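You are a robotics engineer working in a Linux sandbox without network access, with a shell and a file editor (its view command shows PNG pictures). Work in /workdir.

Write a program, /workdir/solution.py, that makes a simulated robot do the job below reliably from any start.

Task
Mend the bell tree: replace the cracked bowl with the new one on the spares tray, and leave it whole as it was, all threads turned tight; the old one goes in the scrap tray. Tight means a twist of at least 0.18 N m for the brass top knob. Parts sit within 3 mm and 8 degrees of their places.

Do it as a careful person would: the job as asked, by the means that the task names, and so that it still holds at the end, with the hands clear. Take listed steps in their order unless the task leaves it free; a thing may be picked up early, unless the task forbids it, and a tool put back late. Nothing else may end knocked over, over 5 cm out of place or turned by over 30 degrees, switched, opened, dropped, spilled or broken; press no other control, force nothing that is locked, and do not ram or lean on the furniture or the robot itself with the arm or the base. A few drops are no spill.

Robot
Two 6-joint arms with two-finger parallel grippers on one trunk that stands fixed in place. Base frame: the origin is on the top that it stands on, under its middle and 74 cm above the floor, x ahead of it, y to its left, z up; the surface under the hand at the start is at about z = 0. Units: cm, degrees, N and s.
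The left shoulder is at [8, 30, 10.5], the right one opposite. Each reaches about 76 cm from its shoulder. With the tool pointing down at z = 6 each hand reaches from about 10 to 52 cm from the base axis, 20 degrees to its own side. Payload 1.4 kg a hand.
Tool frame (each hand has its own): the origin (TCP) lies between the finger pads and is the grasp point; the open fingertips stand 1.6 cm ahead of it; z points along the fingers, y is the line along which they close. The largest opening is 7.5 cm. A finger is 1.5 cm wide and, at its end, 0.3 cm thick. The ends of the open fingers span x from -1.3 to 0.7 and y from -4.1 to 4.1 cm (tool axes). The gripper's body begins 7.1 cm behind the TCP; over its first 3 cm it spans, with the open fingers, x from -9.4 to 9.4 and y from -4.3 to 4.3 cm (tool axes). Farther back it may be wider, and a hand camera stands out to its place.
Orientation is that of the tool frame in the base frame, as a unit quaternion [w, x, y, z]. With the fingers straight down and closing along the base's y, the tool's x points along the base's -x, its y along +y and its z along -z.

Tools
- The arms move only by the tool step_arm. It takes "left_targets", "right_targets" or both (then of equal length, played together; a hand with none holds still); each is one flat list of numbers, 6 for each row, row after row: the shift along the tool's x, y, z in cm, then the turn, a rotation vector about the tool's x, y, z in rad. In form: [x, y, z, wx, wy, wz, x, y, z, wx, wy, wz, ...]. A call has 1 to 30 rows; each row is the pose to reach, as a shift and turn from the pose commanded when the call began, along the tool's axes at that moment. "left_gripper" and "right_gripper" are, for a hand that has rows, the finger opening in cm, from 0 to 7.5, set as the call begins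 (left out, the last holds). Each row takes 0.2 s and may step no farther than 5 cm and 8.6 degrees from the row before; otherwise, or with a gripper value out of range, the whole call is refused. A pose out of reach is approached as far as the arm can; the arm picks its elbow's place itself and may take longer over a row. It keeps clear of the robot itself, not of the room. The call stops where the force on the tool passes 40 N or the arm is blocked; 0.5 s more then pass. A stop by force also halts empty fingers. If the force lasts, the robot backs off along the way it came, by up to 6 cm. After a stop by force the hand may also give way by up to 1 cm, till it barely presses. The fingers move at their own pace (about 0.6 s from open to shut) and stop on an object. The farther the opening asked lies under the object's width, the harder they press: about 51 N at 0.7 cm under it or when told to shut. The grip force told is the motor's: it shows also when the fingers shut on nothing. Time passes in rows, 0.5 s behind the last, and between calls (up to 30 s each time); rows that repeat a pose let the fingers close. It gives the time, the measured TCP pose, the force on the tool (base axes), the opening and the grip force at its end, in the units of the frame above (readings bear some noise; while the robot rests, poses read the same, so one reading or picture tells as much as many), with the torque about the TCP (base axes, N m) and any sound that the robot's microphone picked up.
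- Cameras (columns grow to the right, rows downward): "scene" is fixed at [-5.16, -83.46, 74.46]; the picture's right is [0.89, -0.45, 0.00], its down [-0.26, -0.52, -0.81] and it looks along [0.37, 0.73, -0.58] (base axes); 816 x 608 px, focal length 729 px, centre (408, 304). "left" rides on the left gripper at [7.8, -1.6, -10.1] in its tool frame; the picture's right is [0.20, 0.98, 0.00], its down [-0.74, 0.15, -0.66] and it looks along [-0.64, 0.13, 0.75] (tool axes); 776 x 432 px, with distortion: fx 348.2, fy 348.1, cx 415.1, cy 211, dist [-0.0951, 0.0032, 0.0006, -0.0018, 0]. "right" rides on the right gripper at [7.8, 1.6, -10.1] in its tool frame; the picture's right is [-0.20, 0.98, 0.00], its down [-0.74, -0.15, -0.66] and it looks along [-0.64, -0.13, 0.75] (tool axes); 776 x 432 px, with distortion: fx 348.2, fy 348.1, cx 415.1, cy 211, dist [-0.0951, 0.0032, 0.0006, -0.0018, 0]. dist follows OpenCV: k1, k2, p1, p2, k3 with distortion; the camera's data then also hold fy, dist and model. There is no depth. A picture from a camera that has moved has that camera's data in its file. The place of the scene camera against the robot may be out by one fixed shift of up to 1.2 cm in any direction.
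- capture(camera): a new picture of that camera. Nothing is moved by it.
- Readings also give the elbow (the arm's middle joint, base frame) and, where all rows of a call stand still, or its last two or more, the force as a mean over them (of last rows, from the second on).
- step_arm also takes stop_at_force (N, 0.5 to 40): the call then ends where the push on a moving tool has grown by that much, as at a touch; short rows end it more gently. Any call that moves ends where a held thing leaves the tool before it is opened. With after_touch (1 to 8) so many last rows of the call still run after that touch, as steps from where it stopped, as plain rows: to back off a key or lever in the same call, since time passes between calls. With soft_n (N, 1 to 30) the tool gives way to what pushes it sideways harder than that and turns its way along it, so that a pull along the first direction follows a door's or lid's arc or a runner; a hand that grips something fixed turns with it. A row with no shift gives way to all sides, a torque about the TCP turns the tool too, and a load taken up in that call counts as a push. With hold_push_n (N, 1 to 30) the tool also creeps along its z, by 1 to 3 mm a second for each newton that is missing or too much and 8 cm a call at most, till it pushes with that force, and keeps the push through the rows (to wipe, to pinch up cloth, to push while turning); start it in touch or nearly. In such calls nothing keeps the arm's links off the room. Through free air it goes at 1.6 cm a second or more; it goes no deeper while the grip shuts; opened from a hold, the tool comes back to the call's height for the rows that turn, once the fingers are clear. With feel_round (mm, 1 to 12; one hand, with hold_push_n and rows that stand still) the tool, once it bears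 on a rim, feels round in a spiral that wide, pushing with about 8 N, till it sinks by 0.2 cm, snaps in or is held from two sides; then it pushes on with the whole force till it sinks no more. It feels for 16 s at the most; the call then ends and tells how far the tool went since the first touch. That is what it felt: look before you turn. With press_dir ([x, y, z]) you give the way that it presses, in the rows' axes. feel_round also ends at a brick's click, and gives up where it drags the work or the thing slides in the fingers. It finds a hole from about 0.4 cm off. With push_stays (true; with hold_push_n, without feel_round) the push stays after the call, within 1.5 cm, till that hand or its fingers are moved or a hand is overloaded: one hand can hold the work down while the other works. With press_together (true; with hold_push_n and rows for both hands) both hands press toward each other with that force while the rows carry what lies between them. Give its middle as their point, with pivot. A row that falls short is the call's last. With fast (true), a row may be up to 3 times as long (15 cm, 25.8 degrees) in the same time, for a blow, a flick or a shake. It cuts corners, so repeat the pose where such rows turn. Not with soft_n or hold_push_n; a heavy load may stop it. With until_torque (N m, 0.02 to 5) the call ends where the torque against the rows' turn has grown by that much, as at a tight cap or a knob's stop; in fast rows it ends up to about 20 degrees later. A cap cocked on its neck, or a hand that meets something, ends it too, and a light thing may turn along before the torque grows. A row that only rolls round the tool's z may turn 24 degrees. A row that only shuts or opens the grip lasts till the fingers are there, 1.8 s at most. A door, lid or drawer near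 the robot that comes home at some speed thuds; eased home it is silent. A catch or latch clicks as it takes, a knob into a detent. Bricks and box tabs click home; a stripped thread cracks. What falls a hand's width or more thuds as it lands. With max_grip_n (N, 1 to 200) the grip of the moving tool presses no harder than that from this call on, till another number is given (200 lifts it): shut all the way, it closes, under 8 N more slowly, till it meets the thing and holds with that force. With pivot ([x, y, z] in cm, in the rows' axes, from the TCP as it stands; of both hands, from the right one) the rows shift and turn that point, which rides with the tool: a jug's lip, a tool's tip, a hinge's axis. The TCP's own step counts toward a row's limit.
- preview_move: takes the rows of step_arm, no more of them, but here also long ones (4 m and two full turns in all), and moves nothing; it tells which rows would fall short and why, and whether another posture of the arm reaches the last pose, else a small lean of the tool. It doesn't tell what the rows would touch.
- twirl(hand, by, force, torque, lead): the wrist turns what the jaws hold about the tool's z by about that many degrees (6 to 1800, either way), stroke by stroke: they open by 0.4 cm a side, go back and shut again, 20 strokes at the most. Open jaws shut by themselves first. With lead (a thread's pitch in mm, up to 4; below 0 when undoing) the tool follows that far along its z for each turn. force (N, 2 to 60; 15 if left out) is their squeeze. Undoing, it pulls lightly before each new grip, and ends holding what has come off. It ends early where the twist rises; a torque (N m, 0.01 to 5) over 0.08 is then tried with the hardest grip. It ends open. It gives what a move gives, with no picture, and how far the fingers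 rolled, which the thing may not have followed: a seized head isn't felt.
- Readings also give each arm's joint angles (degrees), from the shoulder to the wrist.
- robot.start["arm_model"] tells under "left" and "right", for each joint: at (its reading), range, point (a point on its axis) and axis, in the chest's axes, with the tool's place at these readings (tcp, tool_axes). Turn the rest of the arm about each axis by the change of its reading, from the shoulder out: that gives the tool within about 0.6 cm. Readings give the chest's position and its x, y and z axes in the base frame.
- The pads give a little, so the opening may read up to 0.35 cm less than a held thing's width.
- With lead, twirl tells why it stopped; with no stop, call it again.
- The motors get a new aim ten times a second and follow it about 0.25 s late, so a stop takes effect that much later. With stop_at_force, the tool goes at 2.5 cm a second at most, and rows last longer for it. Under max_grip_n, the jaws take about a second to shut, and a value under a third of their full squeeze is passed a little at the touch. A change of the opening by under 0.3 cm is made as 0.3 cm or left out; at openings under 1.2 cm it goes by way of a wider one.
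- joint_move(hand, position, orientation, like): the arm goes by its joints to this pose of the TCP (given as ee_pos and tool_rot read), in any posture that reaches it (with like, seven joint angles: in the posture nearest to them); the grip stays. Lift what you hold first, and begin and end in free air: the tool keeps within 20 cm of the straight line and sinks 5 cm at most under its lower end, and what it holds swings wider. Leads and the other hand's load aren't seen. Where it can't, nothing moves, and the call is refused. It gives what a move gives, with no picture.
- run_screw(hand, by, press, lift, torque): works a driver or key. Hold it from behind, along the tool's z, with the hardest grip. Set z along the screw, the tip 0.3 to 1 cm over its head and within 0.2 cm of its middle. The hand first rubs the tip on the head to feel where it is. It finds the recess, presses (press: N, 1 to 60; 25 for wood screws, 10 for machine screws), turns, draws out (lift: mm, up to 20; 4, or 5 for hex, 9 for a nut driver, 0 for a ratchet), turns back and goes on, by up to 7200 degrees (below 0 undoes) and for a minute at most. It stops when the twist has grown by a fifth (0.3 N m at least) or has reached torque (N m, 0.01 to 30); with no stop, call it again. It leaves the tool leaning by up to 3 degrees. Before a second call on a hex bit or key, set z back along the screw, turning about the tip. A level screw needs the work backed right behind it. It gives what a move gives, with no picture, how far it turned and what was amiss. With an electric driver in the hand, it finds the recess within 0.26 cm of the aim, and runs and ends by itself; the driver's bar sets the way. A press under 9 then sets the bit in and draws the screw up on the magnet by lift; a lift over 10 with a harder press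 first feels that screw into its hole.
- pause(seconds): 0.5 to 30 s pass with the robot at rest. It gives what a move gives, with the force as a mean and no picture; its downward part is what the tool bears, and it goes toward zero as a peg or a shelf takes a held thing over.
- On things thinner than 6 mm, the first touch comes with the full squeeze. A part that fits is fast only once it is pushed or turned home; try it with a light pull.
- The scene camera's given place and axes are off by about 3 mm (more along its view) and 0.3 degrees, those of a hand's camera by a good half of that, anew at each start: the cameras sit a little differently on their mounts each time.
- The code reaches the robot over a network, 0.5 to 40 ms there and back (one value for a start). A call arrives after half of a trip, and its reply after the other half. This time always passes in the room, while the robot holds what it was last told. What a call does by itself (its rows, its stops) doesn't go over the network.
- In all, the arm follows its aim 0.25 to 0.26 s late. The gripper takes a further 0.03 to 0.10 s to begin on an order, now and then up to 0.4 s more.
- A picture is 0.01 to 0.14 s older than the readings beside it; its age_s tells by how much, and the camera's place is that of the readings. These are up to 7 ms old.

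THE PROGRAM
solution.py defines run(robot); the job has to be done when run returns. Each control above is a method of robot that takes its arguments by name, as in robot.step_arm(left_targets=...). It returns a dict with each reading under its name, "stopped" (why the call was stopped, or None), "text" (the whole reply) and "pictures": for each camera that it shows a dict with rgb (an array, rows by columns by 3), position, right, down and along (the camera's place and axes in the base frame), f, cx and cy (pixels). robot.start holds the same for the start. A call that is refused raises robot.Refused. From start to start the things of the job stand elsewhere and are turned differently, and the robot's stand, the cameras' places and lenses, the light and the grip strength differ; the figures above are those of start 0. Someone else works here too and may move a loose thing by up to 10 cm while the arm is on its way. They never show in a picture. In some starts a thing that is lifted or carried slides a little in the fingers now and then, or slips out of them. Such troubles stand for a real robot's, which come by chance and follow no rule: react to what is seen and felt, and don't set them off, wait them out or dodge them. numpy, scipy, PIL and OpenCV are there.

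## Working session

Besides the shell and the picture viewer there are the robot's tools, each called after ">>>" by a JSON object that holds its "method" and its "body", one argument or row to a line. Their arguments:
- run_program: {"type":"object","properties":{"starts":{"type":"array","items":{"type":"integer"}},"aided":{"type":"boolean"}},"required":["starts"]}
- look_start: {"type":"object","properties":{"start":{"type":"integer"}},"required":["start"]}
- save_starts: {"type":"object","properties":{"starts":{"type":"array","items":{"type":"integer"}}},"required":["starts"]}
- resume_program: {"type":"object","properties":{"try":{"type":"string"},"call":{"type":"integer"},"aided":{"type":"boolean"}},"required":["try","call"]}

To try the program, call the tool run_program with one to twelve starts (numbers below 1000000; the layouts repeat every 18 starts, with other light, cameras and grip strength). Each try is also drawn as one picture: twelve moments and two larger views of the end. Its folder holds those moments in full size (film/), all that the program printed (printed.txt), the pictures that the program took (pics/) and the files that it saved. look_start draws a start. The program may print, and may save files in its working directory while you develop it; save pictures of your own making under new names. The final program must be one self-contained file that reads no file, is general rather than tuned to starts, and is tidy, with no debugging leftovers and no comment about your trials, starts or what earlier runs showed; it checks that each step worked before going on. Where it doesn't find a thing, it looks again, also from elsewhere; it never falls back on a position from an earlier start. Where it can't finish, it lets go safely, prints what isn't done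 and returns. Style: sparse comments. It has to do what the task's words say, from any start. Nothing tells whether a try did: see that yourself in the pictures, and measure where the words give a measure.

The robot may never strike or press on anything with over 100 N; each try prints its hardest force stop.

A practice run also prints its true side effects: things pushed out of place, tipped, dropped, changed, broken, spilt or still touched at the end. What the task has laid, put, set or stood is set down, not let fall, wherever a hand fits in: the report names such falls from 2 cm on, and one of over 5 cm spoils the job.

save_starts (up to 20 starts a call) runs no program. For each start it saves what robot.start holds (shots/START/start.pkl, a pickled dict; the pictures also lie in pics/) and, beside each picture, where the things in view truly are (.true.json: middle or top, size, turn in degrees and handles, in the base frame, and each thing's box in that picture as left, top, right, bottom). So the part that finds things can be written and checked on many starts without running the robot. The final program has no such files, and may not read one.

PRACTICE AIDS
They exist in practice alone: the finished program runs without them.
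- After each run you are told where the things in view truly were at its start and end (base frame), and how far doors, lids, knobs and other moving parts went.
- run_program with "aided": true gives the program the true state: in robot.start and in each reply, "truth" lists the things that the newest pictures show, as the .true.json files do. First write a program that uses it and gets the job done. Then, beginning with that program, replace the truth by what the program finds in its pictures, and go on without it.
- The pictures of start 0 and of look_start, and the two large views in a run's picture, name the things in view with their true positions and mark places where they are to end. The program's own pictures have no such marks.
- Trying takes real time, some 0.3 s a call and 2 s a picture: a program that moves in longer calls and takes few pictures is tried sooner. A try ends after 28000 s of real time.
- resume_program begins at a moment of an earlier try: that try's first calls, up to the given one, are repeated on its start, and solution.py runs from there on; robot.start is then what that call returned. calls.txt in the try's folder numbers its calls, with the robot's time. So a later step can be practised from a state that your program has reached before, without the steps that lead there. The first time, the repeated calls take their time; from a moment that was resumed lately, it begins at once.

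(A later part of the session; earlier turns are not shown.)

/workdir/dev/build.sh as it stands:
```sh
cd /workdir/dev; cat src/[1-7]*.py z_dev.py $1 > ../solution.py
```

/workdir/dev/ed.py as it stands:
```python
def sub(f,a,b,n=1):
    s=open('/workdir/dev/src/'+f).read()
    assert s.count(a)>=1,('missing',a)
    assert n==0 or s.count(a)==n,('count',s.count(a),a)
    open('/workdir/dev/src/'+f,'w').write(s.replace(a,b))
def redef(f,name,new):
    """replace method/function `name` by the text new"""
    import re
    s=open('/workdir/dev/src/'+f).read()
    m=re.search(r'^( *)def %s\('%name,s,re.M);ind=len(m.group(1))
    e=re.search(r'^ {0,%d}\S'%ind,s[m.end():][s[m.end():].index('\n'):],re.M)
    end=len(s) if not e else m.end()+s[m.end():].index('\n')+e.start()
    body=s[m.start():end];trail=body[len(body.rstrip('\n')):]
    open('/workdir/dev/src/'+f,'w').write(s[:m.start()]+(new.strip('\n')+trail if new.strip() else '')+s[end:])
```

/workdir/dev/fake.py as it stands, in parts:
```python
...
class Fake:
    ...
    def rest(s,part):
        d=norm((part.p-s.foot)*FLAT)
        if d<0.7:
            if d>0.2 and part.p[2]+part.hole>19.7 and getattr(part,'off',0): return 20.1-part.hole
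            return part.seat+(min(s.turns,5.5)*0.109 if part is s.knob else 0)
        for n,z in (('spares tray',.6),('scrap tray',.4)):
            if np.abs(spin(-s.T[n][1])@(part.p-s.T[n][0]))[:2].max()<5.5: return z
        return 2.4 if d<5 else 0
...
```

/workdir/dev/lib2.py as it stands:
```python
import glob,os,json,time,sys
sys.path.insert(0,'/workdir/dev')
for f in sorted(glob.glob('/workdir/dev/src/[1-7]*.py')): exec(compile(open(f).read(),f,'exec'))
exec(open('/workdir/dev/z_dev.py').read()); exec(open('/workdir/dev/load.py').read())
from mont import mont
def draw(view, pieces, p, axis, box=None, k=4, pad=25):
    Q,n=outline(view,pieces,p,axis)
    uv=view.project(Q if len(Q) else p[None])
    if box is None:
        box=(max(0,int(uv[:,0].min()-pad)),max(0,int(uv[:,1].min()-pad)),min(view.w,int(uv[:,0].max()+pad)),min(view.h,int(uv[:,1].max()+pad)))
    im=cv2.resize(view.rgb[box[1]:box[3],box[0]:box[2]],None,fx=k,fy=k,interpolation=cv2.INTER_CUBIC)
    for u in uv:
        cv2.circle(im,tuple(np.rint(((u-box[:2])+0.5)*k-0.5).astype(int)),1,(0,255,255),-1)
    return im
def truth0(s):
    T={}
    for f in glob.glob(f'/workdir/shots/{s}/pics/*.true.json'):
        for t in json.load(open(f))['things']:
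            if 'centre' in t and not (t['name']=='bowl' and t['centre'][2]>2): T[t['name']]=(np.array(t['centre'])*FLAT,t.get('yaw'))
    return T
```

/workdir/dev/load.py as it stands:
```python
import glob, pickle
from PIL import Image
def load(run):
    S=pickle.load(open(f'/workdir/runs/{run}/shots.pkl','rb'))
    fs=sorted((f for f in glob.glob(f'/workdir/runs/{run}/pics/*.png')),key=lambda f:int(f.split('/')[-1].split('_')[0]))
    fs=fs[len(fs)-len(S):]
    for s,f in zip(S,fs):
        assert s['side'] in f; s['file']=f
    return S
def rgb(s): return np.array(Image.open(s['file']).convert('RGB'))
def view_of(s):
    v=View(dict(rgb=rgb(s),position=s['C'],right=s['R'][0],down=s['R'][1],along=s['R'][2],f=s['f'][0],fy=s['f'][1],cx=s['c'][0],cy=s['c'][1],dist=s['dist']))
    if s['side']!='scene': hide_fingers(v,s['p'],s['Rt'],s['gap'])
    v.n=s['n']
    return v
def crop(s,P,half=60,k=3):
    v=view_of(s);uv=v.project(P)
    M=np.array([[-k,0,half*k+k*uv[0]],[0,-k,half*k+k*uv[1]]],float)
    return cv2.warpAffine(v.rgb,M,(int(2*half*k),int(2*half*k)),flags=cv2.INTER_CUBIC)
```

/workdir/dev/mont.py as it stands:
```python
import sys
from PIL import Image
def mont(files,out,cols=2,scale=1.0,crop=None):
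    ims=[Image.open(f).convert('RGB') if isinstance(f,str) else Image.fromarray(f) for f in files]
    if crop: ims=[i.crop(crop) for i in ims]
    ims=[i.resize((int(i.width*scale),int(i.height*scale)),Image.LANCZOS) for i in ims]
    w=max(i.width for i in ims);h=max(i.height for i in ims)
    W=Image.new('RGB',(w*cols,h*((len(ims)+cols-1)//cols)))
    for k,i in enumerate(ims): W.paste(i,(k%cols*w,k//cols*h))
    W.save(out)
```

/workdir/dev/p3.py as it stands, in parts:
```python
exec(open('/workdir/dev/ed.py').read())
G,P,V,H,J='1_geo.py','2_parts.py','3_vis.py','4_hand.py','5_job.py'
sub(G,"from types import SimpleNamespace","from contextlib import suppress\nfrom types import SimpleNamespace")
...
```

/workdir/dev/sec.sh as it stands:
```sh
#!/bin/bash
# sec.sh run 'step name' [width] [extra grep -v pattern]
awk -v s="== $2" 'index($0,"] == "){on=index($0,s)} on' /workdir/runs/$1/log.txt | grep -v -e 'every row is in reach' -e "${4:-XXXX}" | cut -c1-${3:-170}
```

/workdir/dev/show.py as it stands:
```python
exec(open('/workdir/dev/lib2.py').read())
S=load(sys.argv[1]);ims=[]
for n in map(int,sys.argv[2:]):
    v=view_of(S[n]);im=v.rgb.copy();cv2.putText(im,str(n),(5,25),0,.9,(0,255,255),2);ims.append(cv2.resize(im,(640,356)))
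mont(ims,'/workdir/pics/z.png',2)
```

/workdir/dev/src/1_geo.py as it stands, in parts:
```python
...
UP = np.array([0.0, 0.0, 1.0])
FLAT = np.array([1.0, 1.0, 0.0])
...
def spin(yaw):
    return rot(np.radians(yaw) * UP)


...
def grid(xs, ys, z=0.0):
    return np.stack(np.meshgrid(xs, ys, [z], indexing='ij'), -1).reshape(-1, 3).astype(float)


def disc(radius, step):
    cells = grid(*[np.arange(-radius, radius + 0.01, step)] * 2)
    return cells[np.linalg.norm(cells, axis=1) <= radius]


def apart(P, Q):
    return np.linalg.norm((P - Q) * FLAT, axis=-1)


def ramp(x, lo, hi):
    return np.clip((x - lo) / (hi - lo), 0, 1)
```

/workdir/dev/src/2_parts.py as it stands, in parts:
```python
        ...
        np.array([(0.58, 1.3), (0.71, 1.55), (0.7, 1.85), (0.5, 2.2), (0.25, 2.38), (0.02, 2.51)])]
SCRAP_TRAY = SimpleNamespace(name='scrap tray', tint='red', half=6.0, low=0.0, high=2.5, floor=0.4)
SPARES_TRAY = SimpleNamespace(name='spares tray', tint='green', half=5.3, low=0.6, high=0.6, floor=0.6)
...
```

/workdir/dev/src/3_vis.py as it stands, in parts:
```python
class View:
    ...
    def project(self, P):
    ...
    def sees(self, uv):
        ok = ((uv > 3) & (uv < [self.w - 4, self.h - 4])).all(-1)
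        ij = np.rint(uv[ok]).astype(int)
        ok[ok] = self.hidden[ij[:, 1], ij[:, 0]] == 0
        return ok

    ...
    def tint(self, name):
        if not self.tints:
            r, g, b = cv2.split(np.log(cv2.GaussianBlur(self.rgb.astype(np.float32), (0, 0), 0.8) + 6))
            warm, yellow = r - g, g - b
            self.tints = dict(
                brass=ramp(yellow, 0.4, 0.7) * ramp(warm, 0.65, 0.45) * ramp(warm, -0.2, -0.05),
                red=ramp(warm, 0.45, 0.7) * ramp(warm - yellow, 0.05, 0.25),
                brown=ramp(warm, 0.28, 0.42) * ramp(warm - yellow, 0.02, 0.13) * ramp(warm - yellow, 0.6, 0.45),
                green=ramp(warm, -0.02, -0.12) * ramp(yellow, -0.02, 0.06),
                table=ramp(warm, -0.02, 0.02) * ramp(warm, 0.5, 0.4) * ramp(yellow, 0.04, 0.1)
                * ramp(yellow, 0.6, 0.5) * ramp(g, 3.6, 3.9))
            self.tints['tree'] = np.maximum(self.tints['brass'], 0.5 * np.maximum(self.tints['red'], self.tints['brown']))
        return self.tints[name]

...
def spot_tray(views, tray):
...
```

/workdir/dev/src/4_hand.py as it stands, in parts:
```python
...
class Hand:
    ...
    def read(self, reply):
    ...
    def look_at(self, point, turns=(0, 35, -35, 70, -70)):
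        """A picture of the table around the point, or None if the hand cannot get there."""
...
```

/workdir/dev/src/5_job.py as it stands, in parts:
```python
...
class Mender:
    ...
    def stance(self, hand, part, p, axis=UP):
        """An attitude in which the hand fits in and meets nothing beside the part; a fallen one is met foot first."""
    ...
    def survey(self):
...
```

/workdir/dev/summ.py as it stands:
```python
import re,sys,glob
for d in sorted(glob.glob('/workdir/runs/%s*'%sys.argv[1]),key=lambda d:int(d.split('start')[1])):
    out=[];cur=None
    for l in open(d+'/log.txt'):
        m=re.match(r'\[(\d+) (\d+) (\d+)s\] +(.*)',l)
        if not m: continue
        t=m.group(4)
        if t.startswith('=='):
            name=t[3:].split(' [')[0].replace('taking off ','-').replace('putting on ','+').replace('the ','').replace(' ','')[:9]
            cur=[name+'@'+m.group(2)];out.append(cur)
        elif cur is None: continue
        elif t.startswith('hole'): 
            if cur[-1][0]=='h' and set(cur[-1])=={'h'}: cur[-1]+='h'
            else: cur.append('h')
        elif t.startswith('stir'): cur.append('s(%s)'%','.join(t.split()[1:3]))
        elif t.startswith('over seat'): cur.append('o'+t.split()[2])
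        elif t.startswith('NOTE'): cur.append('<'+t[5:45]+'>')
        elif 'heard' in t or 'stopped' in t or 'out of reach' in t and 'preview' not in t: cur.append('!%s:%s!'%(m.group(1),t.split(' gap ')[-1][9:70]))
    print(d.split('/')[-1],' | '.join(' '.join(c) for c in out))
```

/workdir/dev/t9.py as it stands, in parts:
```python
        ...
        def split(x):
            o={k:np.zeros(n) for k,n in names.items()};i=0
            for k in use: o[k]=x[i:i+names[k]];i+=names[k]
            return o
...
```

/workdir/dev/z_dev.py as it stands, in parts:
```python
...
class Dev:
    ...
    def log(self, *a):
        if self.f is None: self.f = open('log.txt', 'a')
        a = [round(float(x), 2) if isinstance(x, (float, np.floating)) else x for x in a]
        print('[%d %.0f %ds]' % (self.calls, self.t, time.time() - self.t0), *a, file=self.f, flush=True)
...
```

```bash
cd /workdir/dev; python3 show.py 014_start39 59 60 61 66 68 69; ./sec.sh 014_start39 'looking' 200 'preview' | tail -42
```

```text
[28 23 37s]   shot 9 scene looking the job over
[30 28 42s]     mv l [17.96 25.49 15.  ] err [0.02 0.02 0.06] [-0.1  0.   0. ] F [-3.7 -0.8 -2.5] Tz 0.07 gap 7.51 0.0
[31 28 43s]   shot 10 left looking the job over
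[31 28 43s] spares tray namespace(p=array([22.02, 31.08,  0.  ]), yaw=3.8, score=0.7575960888558211)
[33 30 45s]     mv l [23.13 27.99 15.  ] err [-0.09 -0.07 -0.07] [ 0.4 -0.2 -0.3] F [-1.6  0.8  1.1] Tz -0.04 gap 7.51 0.1
[34 30 46s]   shot 11 left looking the job over
[36 32 48s]     mv l [25.25 43.48 15.  ] err [-0.18 -0.06 -0.1 ] [ 0.   0.2 -0.2] F [-2.3 -2.7 -0.6] Tz 0.07 gap 7.51 0.2
[37 32 49s]   shot 12 left looking the job over
[39 34 51s]     mv l [14.04 52.08 15.  ] err [-0.05  0.06 -0.07] [-0.1  0.1 -0.2] F [1.9 7.5 4.3] Tz 0.0 gap 7.51 0.0
[40 34 52s]   shot 13 left looking the job over
[40 34 52s] spots [30.39 40.35  0.  ] [40.24 25.8   0.  ] [26.   47.39  0.  ] [40.16 34.8   0.  ] [19.65 52.71  0.  ] [11.96 55.82  0.  ] [37.76 43.48  0.  ] [47.85 22.62  0.  ] [33.19 51.24  0.  ] [4
[42 38 56s]     mv r [ 12.13 -11.09  19.  ] err [-0.09 -0.01  0.1 ] [-0.1  0.3  0.5] F [0.6 1.5 3.8] Tz 0.03 gap 7.51 0.1
[43 38 57s]   shot 14 right looking the job over
[43 38 57s]   fit tree [19.73  3.75 13.25] [1.6 3.1] score 0.78 hue 0.64 sup 194.64
[43 38 57s] shine [4.2  4.14 4.05 3.06 3.96 4.02] [ 0.44  0.31  0.11 -3.03 -0.2  -0.15]
[43 38 57s] calib [ 0.75 -2.74  0.25 -0.71 -0.03 -0.67] [19.3   4.01] 0.26
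[45 40 59s]     mv r [ 9.31 -2.64 15.  ] err [-0.02 -0.    0.04] [-0.1 -0.2  0.2] F [-0.4  5.5  3.1] Tz 0.02 gap 7.51 0.0
[46 40 60s]   shot 15 right looking the job over
[46 40 60s]   fit tree [19.72  4.04 16.03] [ 1.1 -0.2] score 0.76 hue 0.55 sup 259.38
[46 40 60s] shine [4.14 4.17 4.04 3.1  3.96 3.97] [ 0.57  0.47  0.15 -3.94 -0.25 -0.19]
[46 40 60s] calib [ 0.76  0.04  0.03 -3.43 -0.22 -1.12] [19.59  5.48] 0.94
[48 43 63s]     mv r [18.16  1.75 25.  ] err [-0.16 -0.16 -0.17] [-0.2  0.1 -0.3] F [-4.2 -4.  -6.2] Tz -0.11 gap 7.51 0.0
[49 43 64s]   shot 16 right looking the job over
[49 43 64s]   fit tree [19.77  5.28 15.06] [0.7 0.3] score 0.8 hue 0.8 sup 130.15
[49 43 64s] calib [ 0.79  0.05  0.19 -3.72  0.08 -0.58] [19.78  5.44] 0.99
[50 43 66s]   shot 17 scene looking the job over
[52 46 69s]     mv r [ 22.61 -16.29  15.  ] err [0.02 0.1  0.01] [-0.2 -0.   0.1] F [-0.1  3.2  1.8] Tz -0.11 gap 7.51 0.1
[53 46 70s]   shot 18 right looking the job over
[55 50 73s]     mv r [ 21.62 -45.49  15.  ] err [-0.14 -0.02  0.01] [-0.2  0.3  0.1] F [-0.6  1.6 -0.5] Tz -0.06 gap 7.51 0.1
[56 50 74s]   shot 19 right looking the job over
[58 51 77s]     mv r [  9.91 -51.64  15.  ] err [ 0.05  0.22 -0.06] [0.1 0.2 0.2] F [ 0.5  2.7 -1.5] Tz -0.02 gap 7.51 0.1
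[59 51 78s]   shot 20 right looking the job over
[61 54 80s]     mv r [ 33.4 -27.6  15. ] err [-0.34  0.02  0.03] [0.1 0.  0.1] F [-2.7 -1.3 -1.6] Tz 0.0 gap 7.51 0.0
[62 54 81s]   shot 21 right looking the job over
[64 57 83s]     mv r [ 26.86 -50.86  15.  ] err [-0.1  -0.02  0.06] [-0.4  0.1  0.1] F [-3.9  6.3 -4.8] Tz -0.07 gap 7.51 0.1
[65 57 84s]   shot 22 right looking the job over
[67 60 87s]     mv r [ 26.3  -12.97  15.  ] err [ 0.01  0.02 -0.02] [-0.   0.3  0.2] F [6.2 3.2 5.1] Tz 0.02 gap 7.51 0.1
[68 60 88s]   shot 23 right looking the job over
[70 62 89s]     mv r [ 22.31 -18.46  15.  ] err [ 0.15 -0.01 -0.01] [-0.1 -0.3 -0.4] F [3.4 4.6 4.1] Tz -0.04 gap 7.51 0.2
[71 62 90s]   shot 24 right looking the job over
[71 62 90s] scrap tray namespace(p=array([ 23.39, -12.09,  -0.  ]), yaw=-6.8, score=0.5238825977125285)
[73 65 92s]     mv r [14.34 -8.54 18.  ] err [-0.01  0.03  0.03] [0.1 0.3 0. ] F [-1.8  3.7  4.6] Tz -0.14 gap 7.51 0.1
```

View /workdir/pics/z.png

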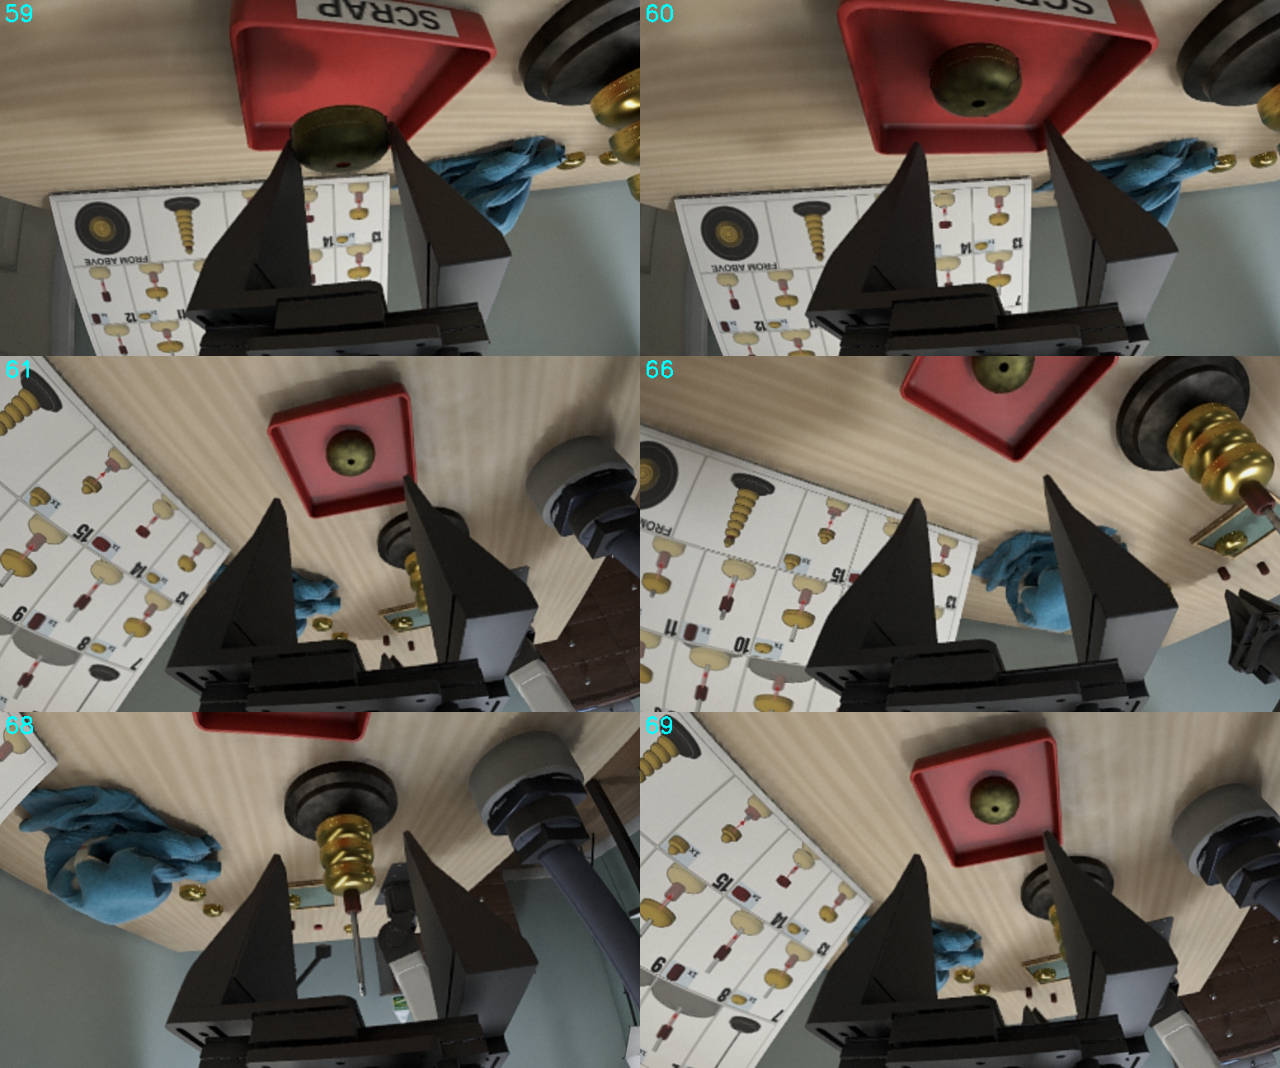

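```bash
cd /workdir/dev; cat > t20.py <<'EOF'
exec(open('/workdir/dev/lib2.py').read())
for run in sorted(glob.glob('/workdir/runs/01[1-4]_start*')):
    run=run.split('/')[-1]
    try: S=load(run)
    except Exception as e: print(run,e);continue
    out=[];tab=[]
    for s in S:
        if s['side']!='right' or s['p'][2]>16 or s['p'][2]<14 or s['Rt'][2,2]>-0.93: continue
        T=[t for t in s['truth'] if t['name']=='scrap tray']
        if not T: continue
        v=view_of(s);c=np.array(T[0]['centre'])*FLAT
        uv=v.project(c+disc(3,.5)+.4*UP);ok=v.sees(uv)
        if ok.mean()<.7: continue
        u,w=np.rint(uv[ok]).astype(int).T;L=np.log(cv2.GaussianBlur(v.rgb.astype(np.float32),(0,0),.8)[w,u]+6)
        warm,yel=L[:,0]-L[:,1],L[:,1]-L[:,2];m=yel<0.3
        out.append('%d: w%.2f d%.2f'%(s['n'],np.percentile(warm[m],20),np.percentile((warm-yel)[m],20)))
        uv=v.project(c+disc(3,.5)+[11,-4,0]);ok=v.sees(uv)
        if ok.any():
            u,w=np.rint(uv[ok]).astype(int).T;L=np.log(cv2.GaussianBlur(v.rgb.astype(np.float32),(0,0),.8)[w,u]+6);tab=np.median(L[:,0]-L[:,1]).round(2),np.median(L[:,0]-2*L[:,1]+L[:,2]).round(2)
    print(run,out[:4],'table',tab)
EOF
python3 t20.py
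```

```text
011_start1 [Errno 2] No such file or directory: '/workdir/runs/011_start1/shots.pkl'
012_start20 ['16: w0.67 d0.58'] table (0.1, -0.12)
012_start21 [] table []
012_start22 [] table []
012_start25 ['16: w0.70 d0.60'] table (0.09, -0.14)
012_start26 [] table []
012_start27 ['15: w0.78 d0.62'] table (0.17, -0.13)
012_start28 ['16: w0.73 d0.60'] table (0.18, -0.1)
012_start29 ['18: w0.70 d0.65'] table (0.07, -0.09)
012_start30 ['16: w0.75 d0.64'] table (0.14, -0.1)
012_start31 ['16: w0.67 d0.57'] table (0.15, -0.09)
012_start33 [] table []
012_start35 ['17: w0.71 d0.62'] table (0.1, -0.13)
013_start21 ['16: w0.64 d0.52'] table (0.15, -0.1)
013_start22 ['17: w0.76 d0.64'] table (0.16, -0.09)
013_start23 ['12: w0.87 d0.72'] table (0.22, -0.07)
013_start24 ['16: w0.75 d0.68'] table (0.1, -0.1)
013_start26 ['15: w0.73 d0.62'] table (0.12, -0.11)
013_start27 ['15: w0.77 d0.61'] table (0.17, -0.13)
013_start28 ['16: w0.73 d0.61'] table (0.18, -0.1)
013_start30 ['16: w0.75 d0.64'] table (0.14, -0.1)
013_start32 ['15: w0.54 d0.55', '16: w0.61 d0.59'] table (0.11, -0.08)
013_start33 ['19: w0.66 d0.62'] table (0.08, -0.13)
013_start34 ['16: w0.53 d0.46', '17: w0.62 d0.54', '18: w0.64 d0.55'] table (0.1, -0.12)
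013_start36 ['16: w0.78 d0.68'] table (0.08, -0.15)
014_start37 ['16: w0.60 d0.53', '17: w0.59 d0.51', '52: w0.53 d0.47', '53: w0.55 d0.47'] table (0.14, -0.08)
014_start38 ['16: w0.66 d0.62', '51: w0.53 d0.45', '52: w0.53 d0.46'] table (0.1, -0.08)
014_start39 ['18: w0.54 d0.55', '24: w0.54 d0.55', '61: w0.46 d0.48', '67: w0.45 d0.45'] table (0.08, -0.06)
014_start40 ['16: w0.69 d0.64', '51: w0.54 d0.43', '52: w0.57 d0.48'] table (0.06, -0.12)
014_start41 ['12: w0.79 d0.67', '51: w0.69 d0.59'] table (0.18, -0.06)
014_start42 ['16: w0.60 d0.55', '17: w0.73 d0.64', '52: w0.61 d0.52'] table (0.12, -0.11)
014_start43 ['16: w0.73 d0.67', '54: w0.61 d0.53'] table (0.14, -0.05)
014_start44 ['17: w0.74 d0.64', '52: w0.69 d0.59'] table (0.13, -0.12)
```

```bash
cd /workdir/runs; grep -h -e scrapped -e 'in tray' -e 'NOTE twist' -e 'spares tray name' 014_*/log.txt | cut -c1-150; cd ../dev; python3 summ.py 014 | grep -o "<[^>]*>\|![^!]*!" | sort | uniq -c; ./sec.sh 014_start41 'putting on the knob' 200 'preview' | grep tighten | cut -c1-180
```

```text
[25 23 35s] spares tray namespace(p=array([23.45, 21.85,  0.  ]), yaw=81.8, score=0.4669045898456489)
[275 344 964s]   fit scrapped [ 21.79 -22.02  -0.24] [-0.1  0.3] score 0.85 hue 0.32 sup 42.72
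[275 344 964s] in tray 0.8
[599 746 2156s] NOTE twist 0.27 0.48
[617 767 2240s] NOTE twist 0.31 1.21
[25 22 37s] spares tray namespace(p=array([27.34, 19.8 ,  0.  ]), yaw=13.0, score=0.5870261377154308)
[258 314 774s]   fit scrapped [ 28.2  -24.36   0.95] [0.3 0.7] score 0.85 hue 0.3 sup 43.98
[258 314 774s] in tray 0.56
[584 704 1880s] NOTE twist 0.23 0.53
[600 722 1940s] NOTE twist 0.36 1.27
[31 28 43s] spares tray namespace(p=array([22.02, 31.08,  0.  ]), yaw=3.8, score=0.7575960888558211)
[25 22 36s] spares tray namespace(p=array([30.62, 32.15, -0.  ]), yaw=-4.8, score=0.7876562474026817)
[246 310 788s]   fit scrapped [ 27.59 -14.31  -0.01] [0.2 0.3] score 0.84 hue 0.34 sup 43.93
[246 310 788s] in tray 0.07
[562 701 1903s] NOTE twist 0.25 0.32
[581 722 1969s] NOTE twist 0.36 1.2
[16 14 25s] spares tray namespace(p=array([31.03, 30.67, -0.  ]), yaw=-2.8, score=0.7601650066347588)
[260 321 858s]   fit scrapped [ 29.37 -13.17  -0.21] [ 0.  -0.1] score 0.85 hue 0.4 sup 44.37
[260 321 858s] in tray 0.3
[602 732 2020s] NOTE twist 0.28 0.53
[620 752 2084s] NOTE twist 0.41 1.34
[25 22 38s] spares tray namespace(p=array([25.13, 24.47,  0.  ]), yaw=83.0, score=0.843894512003611)
[255 312 793s]   fit scrapped [ 27.34 -17.6   -0.27] [0.3 0.5] score 0.85 hue 0.4 sup 44.85
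[255 312 793s] in tray 0.54
[552 686 1906s] NOTE twist 0.22 0.18
[569 705 1965s] NOTE twist 0.34 1.24
[25 23 36s] spares tray namespace(p=array([28.48, 30.87,  0.  ]), yaw=83.0, score=0.8440637276884088)
[271 326 866s]   fit scrapped [ 28.98 -13.46   0.05] [-0.2  0.4] score 0.85 hue 0.33 sup 43.91
[271 326 866s] in tray 0.34
[594 726 2111s] NOTE twist 0.27 0.63
[612 746 2187s] NOTE twist 0.35 1.32
[29 28 44s] spares tray namespace(p=array([31.14, 27.53,  0.  ]), yaw=10.0, score=0.6181592106270752)
[258 325 795s]   fit scrapped [ 28.76 -13.96  -0.2 ] [ 0.5 -0.2] score 0.84 hue 0.42 sup 42.99
[258 325 795s] in tray 0.3
[583 721 1913s] NOTE twist 0.33 0.68
[598 738 1959s] NOTE twist 0.42 1.21
      1 !226:stopped in row 4 (right hand): the held thing left the tool; !
      1 !529:stopped in row 7 (left hand): the torque grew by the amount a!
      1 !539:stopped in row 6 (left hand): the torque grew by the amount a!
      1 !560: stopped in row 4 (left hand): the torque grew by the amount !
      1 !561: stopped in row 6 (left hand): the torque grew by the amount !
      1 !571: stopped in row 6 (left hand): the torque grew by the amount !
      1 !576: stopped in row 8 (left hand): the torque grew by the amount !
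      1 !579: stopped in row 6 (left hand): the torque grew by the amount !
      6 <clings>
      1 <lost ['  File "solution.py", line 1198, >
      1 <twist 0.22 0.18>
      1 <twist 0.23 0.53>
      1 <twist 0.25 0.32>
      1 <twist 0.27 0.48>
      1 <twist 0.27 0.63>
      1 <twist 0.28 0.53>
      1 <twist 0.31 1.21>
      1 <twist 0.33 0.68>
      1 <twist 0.34 1.24>
      1 <twist 0.35 1.32>
      1 <twist 0.36 1.27>
      1 <twist 0.36 1.2>
      1 <twist 0.41 1.34>
      1 <twist 0.42 1.21>
[581 709 1943s] tighten -15.65 0.06 0.44 [('bell tr', 12.4, [16.9, 12.9, 10.1], -67.0, 0), ('brass t', 2.5, [16.9, 12.9, 20.1], -43.0, 0)] T
[582 710 1944s] tighten -19.65 0.05 0.68 [('bell tr', 12.4, [16.9, 12.9, 10.1], -67.0, 0), ('brass t', 2.5, [16.9, 12.9, 20.1], -43.0, 0)] T
[583 711 1944s] tighten -23.65 0.12 0.5 [('bell tr', 12.4, [16.9, 12.9, 10.1], -67.0, 0), ('brass t', 2.5, [16.9, 12.9, 20.1], -43.0, 0)] T
[584 712 1945s] tighten -27.65 0.04 0.74 [('bell tr', 12.4, [16.9, 12.9, 10.1], -67.0, 0), ('brass t', 2.5, [16.9, 12.9, 20.1], -43.0, 0)] T
[586 714 1952s] tighten -31.65 0.2 2.24 [('bell tr', 12.4, [16.9, 12.9, 10.1], -67.0, 0), ('brass t', 2.5, [16.9, 12.9, 20.1], -43.0, 0)] T
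[587 716 1956s] tighten -35.65 0.15 2.02 [('bell tr', 12.4, [16.9, 12.9, 10.1], -67.0, 0), ('brass t', 2.5, [16.9, 12.9, 20.1], -43.0, 0)] T
[588 717 1960s] tighten -39.65 0.08 1.82 [('bell tr', 12.4, [16.9, 12.9, 10.1], -67.0, 0), ('brass t', 2.5, [16.9, 12.9, 20.1], -43.0, 0)] T
[589 718 1964s] tighten -43.65 0.13 2.02 [('bell tr', 12.4, [16.9, 12.9, 10.1], -67.0, 0), ('brass t', 2.5, [16.9, 12.9, 20.1], -43.0, 0)] T
[590 719 1968s] tighten -47.65 0.23 2.2 [('bell tr', 12.4, [16.9, 12.9, 10.1], -67.0, 0), ('brass t', 2.5, [16.9, 12.9, 20.1], -46.0, 0)] T
[591 720 1971s] tighten -51.65 0.26 2.4 [('bell tr', 12.4, [16.9, 12.9, 10.1], -67.0, 0), ('brass t', 2.5, [16.9, 12.9, 20.1], -49.0, 0)] T
[592 721 1975s] tighten -55.65 0.35 1.93 [('bell tr', 12.4, [16.9, 12.9, 10.1], -67.0, 0), ('brass t', 2.5, [16.9, 12.9, 20.1], -53.0, 0)] T
[593 722 1979s] tighten -59.65 0.25 1.94 [('bell tr', 12.4, [16.9, 12.9, 10.1], -67.0, 0), ('brass t', 2.5, [16.9, 12.9, 20.1], -57.0, 0)] T
[594 723 1982s] tighten -63.65 0.23 2.28 [('bell tr', 12.4, [16.9, 12.9, 10.1], -67.0, 0), ('brass t', 2.5, [16.9, 12.9, 20.1], -61.0, 0)] T
[595 724 1986s] tighten -67.65 0.32 2.43 [('bell tr', 12.4, [16.9, 12.9, 10.1], -67.0, 0), ('brass t', 2.5, [16.9, 12.9, 20.1], -64.0, 0)] T
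[596 726 1991s] tighten -71.65 0.29 2.21 [('bell tr', 12.4, [16.9, 12.9, 10.1], -67.0, 0), ('brass t', 2.5, [16.9, 12.9, 20.1], -68.0, 0)] T
[597 727 1996s] tighten -75.65 0.27 2.41 [('bell tr', 12.4, [16.9, 12.9, 10.1], -67.0, 0), ('brass t', 2.5, [16.9, 12.9, 20.1], -72.0, 0)] T
[598 728 2001s] tighten -79.65 0.34 1.62 [('bell tr', 12.4, [16.9, 12.9, 10.1], -67.0, 0), ('brass t', 2.5, [16.9, 12.9, 20.1], -76.0, 0)] T
[599 729 2005s] tighten -83.65 0.33 1.99 [('bell tr', 12.4, [16.9, 12.9, 10.1], -67.0, 0), ('brass t', 2.5, [16.9, 12.9, 20.1], -80.0, 0)] T
[600 730 2011s] tighten -87.65 0.31 1.86 [('bell tr', 12.4, [16.9, 13.0, 10.1], -68.0, 0), ('brass t', 2.5, [17.0, 13.0, 20.1], -84.0, 0)] T
[601 731 2016s] tighten -91.65 0.36 1.8 [('bell tr', 12.4, [17.0, 13.1, 10.1], -69.0, 0), ('brass t', 2.5, [17.0, 13.1, 20.1], -88.0, 0)] T
[604 734 2023s] tighten -15.65 0.06 0.55 [('bell tr', 12.4, [17.0, 13.1, 10.1], -69.0, 0), ('brass t', 2.5, [17.0, 13.1, 20.1], -88.0, 0)] T
[605 735 2024s] tighten -19.65 0.05 0.71 [('bell tr', 12.4, [17.0, 13.1, 10.1], -69.0, 0), ('brass t', 2.5, [17.0, 13.1, 20.1], -88.0, 0)] T
[606 736 2024s] tighten -23.65 0.05 0.83 [('bell tr', 12.4, [17.0, 13.1, 10.1], -69.0, 0), ('brass t', 2.5, [17.0, 13.1, 20.1], -88.0, 0)] T
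[607 738 2025s] tighten -27.65 0.02 0.95 [('bell tr', 12.4, [17.0, 13.1, 10.1], -69.0, 0), ('brass t', 2.5, [17.0, 13.1, 20.1], -88.0, 0)] T
[609 740 2035s] tighten -31.65 0.29 2.64 [('bell tr', 12.4, [17.0, 13.1, 10.1], -69.0, 0), ('brass t', 2.5, [17.0, 13.1, 20.1], -88.0, 0)] T
[610 741 2039s] tighten -35.65 0.35 2.99 [('bell tr', 12.4, [17.0, 13.1, 10.1], -69.0, 0), ('brass t', 2.5, [17.0, 13.1, 20.1], -90.0, 0)] T
[611 742 2044s] tighten -39.65 0.35 3.03 [('bell tr', 12.4, [17.0, 13.1, 10.1], -69.0, 0), ('brass t', 2.5, [17.0, 13.1, 20.1], -90.0, 0)] T
[612 743 2048s] tighten -43.65 0.25 2.53 [('bell tr', 12.4, [17.0, 13.1, 10.1], -69.0, 0), ('brass t', 2.5, [17.0, 13.1, 20.1], -91.0, 0)] T
[613 744 2052s] tighten -47.65 0.2 2.44 [('bell tr', 12.4, [17.0, 13.1, 10.1], -69.0, 0), ('brass t', 2.5, [17.0, 13.1, 20.1], -91.0, 0)] T
[614 746 2057s] tighten -51.65 0.08 1.57 [('bell tr', 12.4, [17.0, 13.1, 10.1], -69.0, 0), ('brass t', 2.5, [17.0, 13.1, 20.1], -91.0, 0)] T
[615 747 2062s] tighten -55.65 0.23 2.29 [('bell tr', 12.4, [17.0, 13.1, 10.1], -69.0, 0), ('brass t', 2.5, [17.0, 13.1, 20.1], -91.0, 0)] T
[616 748 2067s] tighten -59.65 0.33 2.95 [('bell tr', 12.4, [17.0, 13.1, 10.1], -69.0, 0), ('brass t', 2.5, [17.0, 13.1, 20.1], -91.0, 0)] T
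[617 749 2072s] tighten -63.65 0.39 3.14 [('bell tr', 12.4, [17.0, 13.1, 10.1], -69.0, 0), ('brass t', 2.5, [17.0, 13.1, 20.1], -94.0, 0)] T
[618 750 2077s] tighten -67.65 0.51 3.23 [('bell tr', 12.4, [17.0, 13.1, 10.1], -69.0, 0), ('brass t', 2.5, [17.0, 13.1, 20.1], -98.0, 0)] T
[619 751 2081s] tighten -71.65 0.46 2.93 [('bell tr', 12.4, [17.0, 13.1, 10.1], -69.0, 0), ('brass t', 2.5, [17.0, 13.1, 20.1], -102.0, 0)] T
```

```bash
cd /workdir/dev; cat > p4.py <<'EOF'
exec(open('/workdir/dev/ed.py').read())
G,P,V,H,J='1_geo.py','2_parts.py','3_vis.py','4_hand.py','5_job.py'
sub(V,"                green=ramp(","                reddish=ramp(warm, 0.25, 0.4) * ramp(warm - yellow, 0.15, 0.3),\n                green=ramp(")
sub(P,"name='scrap tray', tint='red'","name='scrap tray', tint='reddish'")
EOF
python3 p4.py; cat > t20.py <<'EOF'
exec(open('/workdir/dev/lib2.py').read())
for run in sorted(glob.glob('/workdir/runs/01[34]_start*')):
    run=run.split('/')[-1]
    try: S=load(run)
    except Exception as e: print(run,e);continue
    for side,tray in (('right',SCRAP_TRAY),('left',SPARES_TRAY)):
        out=[]
        T=[t for s in S for t in s['truth'] if t['name']==tray.name]
        c=np.array(T[0]['centre'])*FLAT
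        for s in S:
            if s['side']!='scene' and (s['side']!=side or abs(s['p'][2]-15)>.3 or s['Rt'][2,2]>-0.93 or apart(s['p'],c)>9): continue
            f=spot_tray([view_of(s)],tray)
            out.append('%d%s: '%(s['n'],s['side'][0])+('%.2f e%.1f'%(f.score,apart(f.p,c)) if f else 'None'))
        print(run,tray.name[:5],*out[:7],sep=' | ')
EOF
python3 t20.py
```

```text
013_start21 | scrap | 0s: 0.49 e2.7 | 7s: 0.26 e2.7 | 15s: 0.49 e2.7 | 16r: 1.06 e1.4
013_start21 | spare | 0s: 0.46 e1.4 | 7s: 0.45 e1.4 | 8l: 0.86 e2.1 | 9l: 0.89 e2.1 | 15s: 0.44 e1.4 | 50l: 0.80 e2.1
013_start22 | scrap | 0s: None | 7s: None | 16s: 0.47 e1.1 | 17r: 1.02 e0.3
013_start22 | spare | 0s: 0.22 e1.7 | 7s: None | 9l: 0.87 e0.8 | 12l: 0.60 e1.1 | 16s: 0.22 e1.6 | 51l: 0.85 e0.9
013_start23 | scrap | 0s: 0.69 e0.8 | 4s: 0.69 e0.7 | 11s: 0.69 e0.8 | 12r: 1.10 e0.4
013_start23 | spare | 0s: None | 4s: None | 5l: 0.75 e0.2 | 6l: 0.76 e0.3 | 11s: None | 46l: 0.88 e0.3
013_start24 | scrap | 0s: 0.64 e0.6 | 7s: 0.64 e0.6 | 15s: 0.88 e1.4 | 16r: 1.03 e0.4
013_start24 | spare | 0s: 0.22 e2.2 | 7s: 0.23 e2.2 | 8l: 0.67 e0.2 | 9l: 0.78 e0.3 | 15s: None | 50l: 0.84 e0.3
013_start26 | scrap | 0s: 0.25 e0.7 | 6s: 0.22 e0.6 | 14s: 0.26 e0.7 | 15r: 1.03 e1.2
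013_start26 | spare | 0s: 0.37 e0.7 | 6s: 0.40 e0.7 | 7l: 0.65 e2.0 | 10l: 0.70 e1.9 | 14s: 0.40 e0.7 | 49l: 0.71 e2.1
013_start27 | scrap | 0s: 0.81 e1.9 | 6s: 0.80 e1.8 | 14s: 0.80 e1.8 | 15r: 1.06 e0.1
013_start27 | spare | 0s: 0.61 e1.0 | 6s: 0.61 e1.0 | 7l: 0.88 e0.9 | 8l: 0.75 e0.8 | 9l: 0.47 e1.0 | 14s: 0.44 e0.9 | 54l: 0.86 e0.7
013_start28 | scrap | 0s: None | 7s: None | 15s: 0.83 e1.6 | 16r: 1.09 e1.2
013_start28 | spare | 0s: None | 7s: None | 8l: 0.85 e0.3 | 9l: 0.85 e0.3 | 15s: None | 50l: 0.87 e0.3
013_start30 | scrap | 0s: 0.60 e0.3 | 7s: 0.47 e0.2 | 15s: 0.60 e0.2 | 16r: 1.07 e1.4
013_start30 | spare | 0s: 0.62 e1.3 | 7s: 0.56 e1.4 | 8l: 0.84 e0.4 | 10l: 0.60 e0.4 | 15s: 0.62 e1.3 | 52l: 0.81 e0.6
013_start32 | scrap | 0s: 0.97 e1.0 | 6s: 0.98 e0.9 | 14s: None | 16r: 1.01 e1.7
013_start32 | spare | 0s: 0.42 e0.9 | 6s: None | 7l: 0.76 e0.7 | 8l: 0.76 e0.7 | 9l: 0.28 e0.6 | 14s: 0.42 e0.7 | 53l: 0.83 e0.6
013_start33 | scrap | 0s: 0.95 e0.7 | 7s: 0.94 e0.8 | 17s: None | 19r: 0.99 e0.7
013_start33 | spare | 0s: 0.54 e0.5 | 7s: None | 10l: 0.88 e2.0 | 13l: 0.88 e1.9 | 17s: 0.49 e0.6 | 54l: 0.74 e2.1
013_start34 | scrap | 0s: 0.51 e0.6 | 7s: 0.51 e0.6 | 15s: 0.87 e0.8 | 16r: 1.09 e0.7 | 18r: 1.04 e0.3
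013_start34 | spare | 0s: 0.39 e1.5 | 7s: 0.25 e1.4 | 8l: 0.85 e0.7 | 9l: 0.41 e0.8 | 15s: None
013_start36 | scrap | 0s: 0.85 e0.8 | 7s: 0.85 e0.8 | 15s: 0.85 e0.7 | 16r: 0.96 e0.8
013_start36 | spare | 0s: None | 7s: None | 8l: 0.84 e1.3 | 9l: 0.83 e1.4 | 15s: None
014_start37 | scrap | 0s: 0.61 e1.5 | 7s: 0.61 e1.5 | 15s: 0.85 e1.5 | 16r: 1.08 e1.1 | 17r: 1.05 e1.1 | 52r: 0.85 e1.0 | 54r: 0.84 e1.1
014_start37 | spare | 0s: None | 7s: None | 8l: 0.47 e0.5 | 9l: 0.47 e0.5 | 15s: None
014_start38 | scrap | 0s: 0.81 e0.5 | 7s: 0.82 e0.5 | 15s: 0.84 e0.6 | 16r: 1.09 e0.7 | 51r: 0.85 e0.8 | 52r: 0.86 e0.7
014_start38 | spare | 0s: None | 7s: None | 15s: None
014_start39 | scrap | 0s: 0.49 e2.0 | 9s: None | 17s: 0.49 e2.0 | 18r: 1.05 e1.5 | 23r: 0.79 e1.0 | 24r: 0.96 e1.2 | 61r: 0.73 e1.2
014_start39 | spare | 0s: 0.78 e1.4 | 9s: 0.78 e1.4 | 10l: 0.76 e2.4 | 11l: 0.90 e2.6 | 17s: 0.68 e1.4
014_start40 | scrap | 0s: 0.77 e1.4 | 7s: 0.66 e1.4 | 15s: 0.68 e1.3 | 16r: 1.07 e0.2 | 51r: 0.84 e0.3 | 52r: 0.84 e0.3
014_start40 | spare | 0s: 0.52 e0.5 | 7s: 0.50 e0.7 | 8l: 0.79 e1.0 | 11l: 0.37 e1.2 | 15s: 0.52 e0.9
014_start41 | scrap | 0s: 0.71 e1.0 | 4s: 0.71 e0.8 | 11s: 0.71 e1.0 | 12r: 1.00 e0.3 | 51r: 0.85 e0.4
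014_start41 | spare | 0s: None | 4s: None | 5l: 0.76 e0.4 | 6l: 0.76 e0.3 | 11s: None
014_start42 | scrap | 0s: 0.49 e2.5 | 7s: 0.50 e2.7 | 15s: 0.82 e1.8 | 16r: 0.98 e0.6 | 17r: 1.02 e0.7 | 52r: 0.84 e0.8
014_start42 | spare | 0s: 0.26 e1.7 | 7s: 0.26 e0.9 | 8l: 0.84 e0.4 | 9l: 0.78 e0.6 | 15s: None
014_start43 | scrap | 0s: 0.84 e0.7 | 7s: 0.68 e1.0 | 15s: 0.40 e0.6 | 16r: 1.11 e0.6 | 54r: 0.87 e0.6
014_start43 | spare | 0s: 0.58 e1.1 | 7s: 0.58 e1.1 | 8l: 0.84 e0.2 | 9l: 0.76 e0.2 | 15s: None
014_start44 | scrap | 0s: None | 6s: None | 16s: 0.55 e1.7 | 17r: 1.02 e1.5 | 52r: 0.83 e1.3
014_start44 | spare | 0s: None | 6s: None | 9l: 0.62 e1.9 | 12l: 0.62 e1.9 | 16s: None
```

```bash
cd /workdir/dev; cat > t21.py <<'EOF'
exec(open('/workdir/dev/lib2.py').read())
ims=[]
for run in sorted(glob.glob('/workdir/runs/01[234]_start*')):
    run=run.split('/')[-1];S=load(run)
    T=[t for s in S for t in s['truth'] if t['name']=='spares tray'];c=np.array(T[0]['centre'])*FLAT
    for s in S:
        if s['side']=='left' and abs(s['p'][2]-15)<.3 and apart(s['p'],c)<14:
            v=view_of(s);f=spot_tray([v],SPARES_TRAY)
            if not f: print(run,s['n'],None);continue
            uv=v.project(f.p+grid(np.arange(-4.5,4.6,.5),np.arange(-4.5,4.6,.5),.6)@spin(f.yaw).T);ok=v.sees(uv)
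            u,w=np.rint(uv[ok]).astype(int).T;L=np.log(cv2.GaussianBlur(v.rgb.astype(np.float32),(0,0),.8)[w,u]+6)
            warm,yel=L[:,0]-L[:,1],L[:,1]-L[:,2];m=yel<0.35
            print(run,s['n'],'%.2f'%f.score,'seen %.2f'%ok.mean(),np.percentile(warm[m],[20,80]),np.percentile(yel[m],[20,80]))
            if f.score<.65: ims.append(crop(s,c,110,1.5))
            break
mont(ims,'/workdir/pics/z.png',4)
EOF
python3 t21.py
```

```text
012_start20 8 0.61 seen 0.62 [-0.37 -0.31] [0.26 0.3 ]
012_start21 8 0.86 seen 1.00 [-0.26 -0.21] [0.32 0.34]
012_start22 8 0.46 seen 0.50 [-0.31 -0.27] [0.25 0.28]
012_start25 8 0.84 seen 1.00 [-0.34 -0.29] [0.27 0.29]
012_start27 7 0.88 seen 1.00 [-0.36 -0.31] [0.29 0.32]
012_start28 8 0.85 seen 1.00 [-0.31 -0.26] [0.28 0.31]
012_start29 9 0.87 seen 1.00 [-0.39 -0.35] [0.18 0.21]
012_start30 8 0.84 seen 1.00 [-0.33 -0.28] [0.27 0.29]
012_start31 8 0.73 seen 0.75 [-0.34 -0.29] [0.24 0.27]
012_start35 8 0.88 seen 0.98 [-0.34 -0.29] [0.25 0.29]
013_start21 8 0.86 seen 1.00 [-0.26 -0.21] [0.32 0.34]
013_start22 8 0.46 seen 0.49 [-0.31 -0.27] [0.25 0.28]
013_start23 5 0.75 seen 0.92 [-0.29 -0.24] [0.24 0.28]
013_start24 8 0.67 seen 1.00 [-0.3  -0.24] [0.15 0.18]
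013_start26 7 0.65 seen 1.00 [-0.32 -0.27] [0.23 0.26]
013_start27 7 0.88 seen 1.00 [-0.36 -0.31] [0.29 0.31]
013_start28 8 0.85 seen 1.00 [-0.31 -0.26] [0.28 0.31]
013_start30 8 0.84 seen 1.00 [-0.33 -0.28] [0.27 0.29]
013_start32 7 0.76 seen 0.98 [-0.38 -0.31] [0.17 0.19]
013_start33 8 None
013_start33 10 0.88 seen 0.96 [-0.33 -0.28] [0.25 0.28]
013_start34 8 0.85 seen 1.00 [-0.38 -0.33] [0.25 0.28]
013_start36 8 0.84 seen 0.88 [-0.38 -0.33] [0.26 0.31]
014_start37 8 0.47 seen 0.44 [-0.32 -0.27] [0.28 0.3 ]
014_start38 8 0.59 seen 0.60 [-0.31 -0.25] [0.28 0.31]
014_start39 10 0.76 seen 1.00 [-0.34 -0.27] [0.15 0.19]
014_start40 8 0.79 seen 1.00 [-0.31 -0.26] [0.26 0.3 ]
014_start41 5 0.76 seen 0.94 [-0.28 -0.24] [0.23 0.26]
014_start42 8 0.84 seen 1.00 [-0.37 -0.32] [0.21 0.25]
014_start43 8 0.84 seen 1.00 [-0.33 -0.28] [0.23 0.26]
014_start44 7 None
014_start44 9 0.62 seen 0.47 [-0.42 -0.37] [0.23 0.26]
```

View /workdir/pics/z.png

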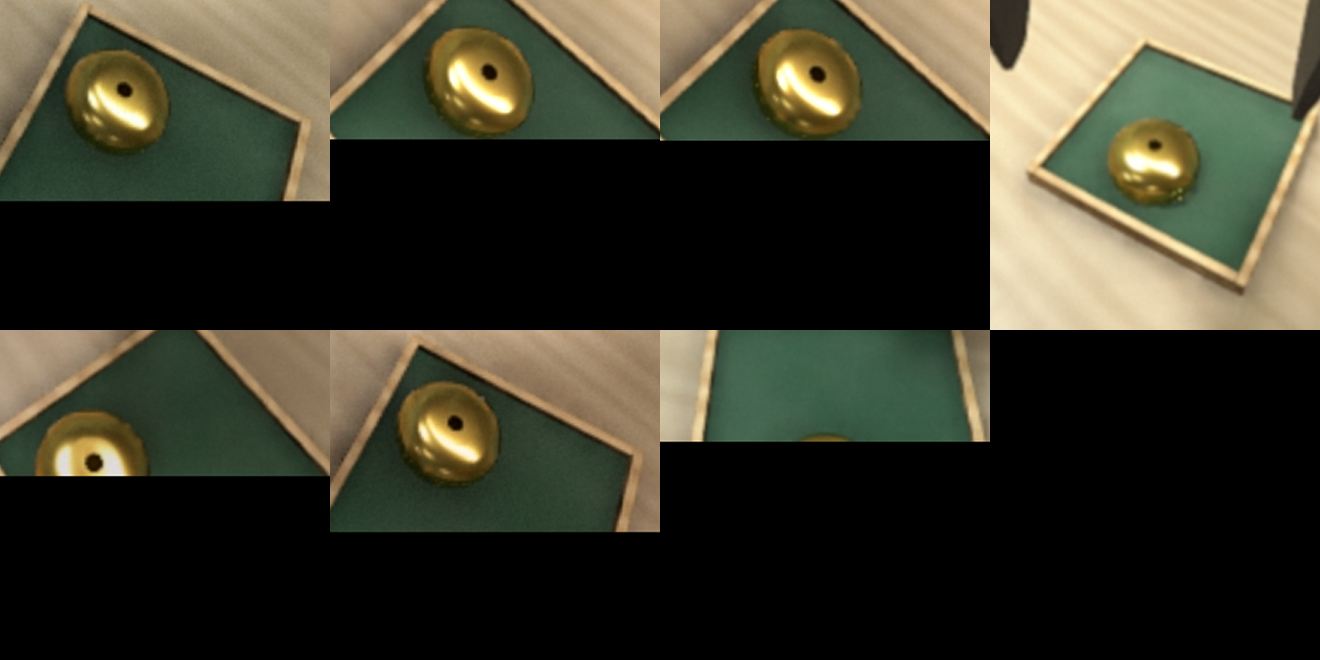

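```bash
cd /workdir/dev; cat > t22.py <<'EOF'
import sys;args=sys.argv[1:];sys.argv=sys.argv[:1]
exec(open('/workdir/dev/fake.py').read())
os.chdir('/tmp/fake');r=Fake(int(args[0]));job=Mender(r);job.survey();job.left.rest();job.right.rest()
print(job.left.foot,job.spares.p,job.scrap.p)
for h in (job.left,job.right):
  for x in range(48,-3,-3):
    a=b=''
    for y in range(60,-61,-3):
        p=np.array([x,y,0.]);ok=False
        if apart(p,h.shoulder)>55: a+=' ';b+=' ';continue
        t=h.travel;l=h.look;h.travel=lambda *a,**k:0;h.look=lambda:1
        a+='#' if h.look_at(p) else '.';h.travel=t;h.look=l
        b+='T' if apart(p,h.foot)<3 else '#' if job.stance(h,job.parts[7],p) is not None else '.'
    print('%2d'%x,a,'|',b)
EOF
time python3 t22.py 1
```

```text
[16.56  4.47  0.  ] [22.86 22.03 -0.  ] [ 23.05 -22.05   0.  ]
48 ######################                    | ######################                   
45 #######################                   | #######################                  
42 ########################                  | ########################                 
39 #########################                 | #########################                
36 ##########################                | ##########################               
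33 ##########################                | ##########################               
30 ###########################               | ###########################              
27 #####################..#.##               | ###########################              
24 #####################....###              | ###################..#######             
21 ########.....########...#.##              | ###################...######             
18 #######.......#######......#              | ##################TT..######             
15 ######..........######.....##             | #########...######TT..#######            
12 #####...........#########...#             | ########.....#######..#######            
 9 #####............############             | #######.......###############            
 6 #####...........#############             | #######.......###############            
 3 #####...........#############             | #######.......###############            
 0 #####...........#############             | #######.......###############            
48                    ###################### |                    ######################
45                   ####################### |                   #######################
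42                  ######################## |                  ########################
39                 ######################### |                 #########################
36                ########################## |                ##########################
33                ########################## |                ##########################
30               ########################### |               ###########################
27               ...######################## |               ###########################
24              ....######################## |              ####.#######################
21              ....###########.....######## |              ###...######################
18              ....##########.......####### |              ###..TT#####################
15             #....#########.........###### |             ####..TT#########...#########
12             #...#########...........##### |             ####.##.########.....########
 9             #############...........##### |             ###############.......#######
 6             #############...........##### |             ###############.......#######
 3             #############...........##### |             ###############.......#######
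 0             #############...........##### |             ###############.......#######
real	2m32.450s
user	2m32.396s
sys	0m0.194s
```

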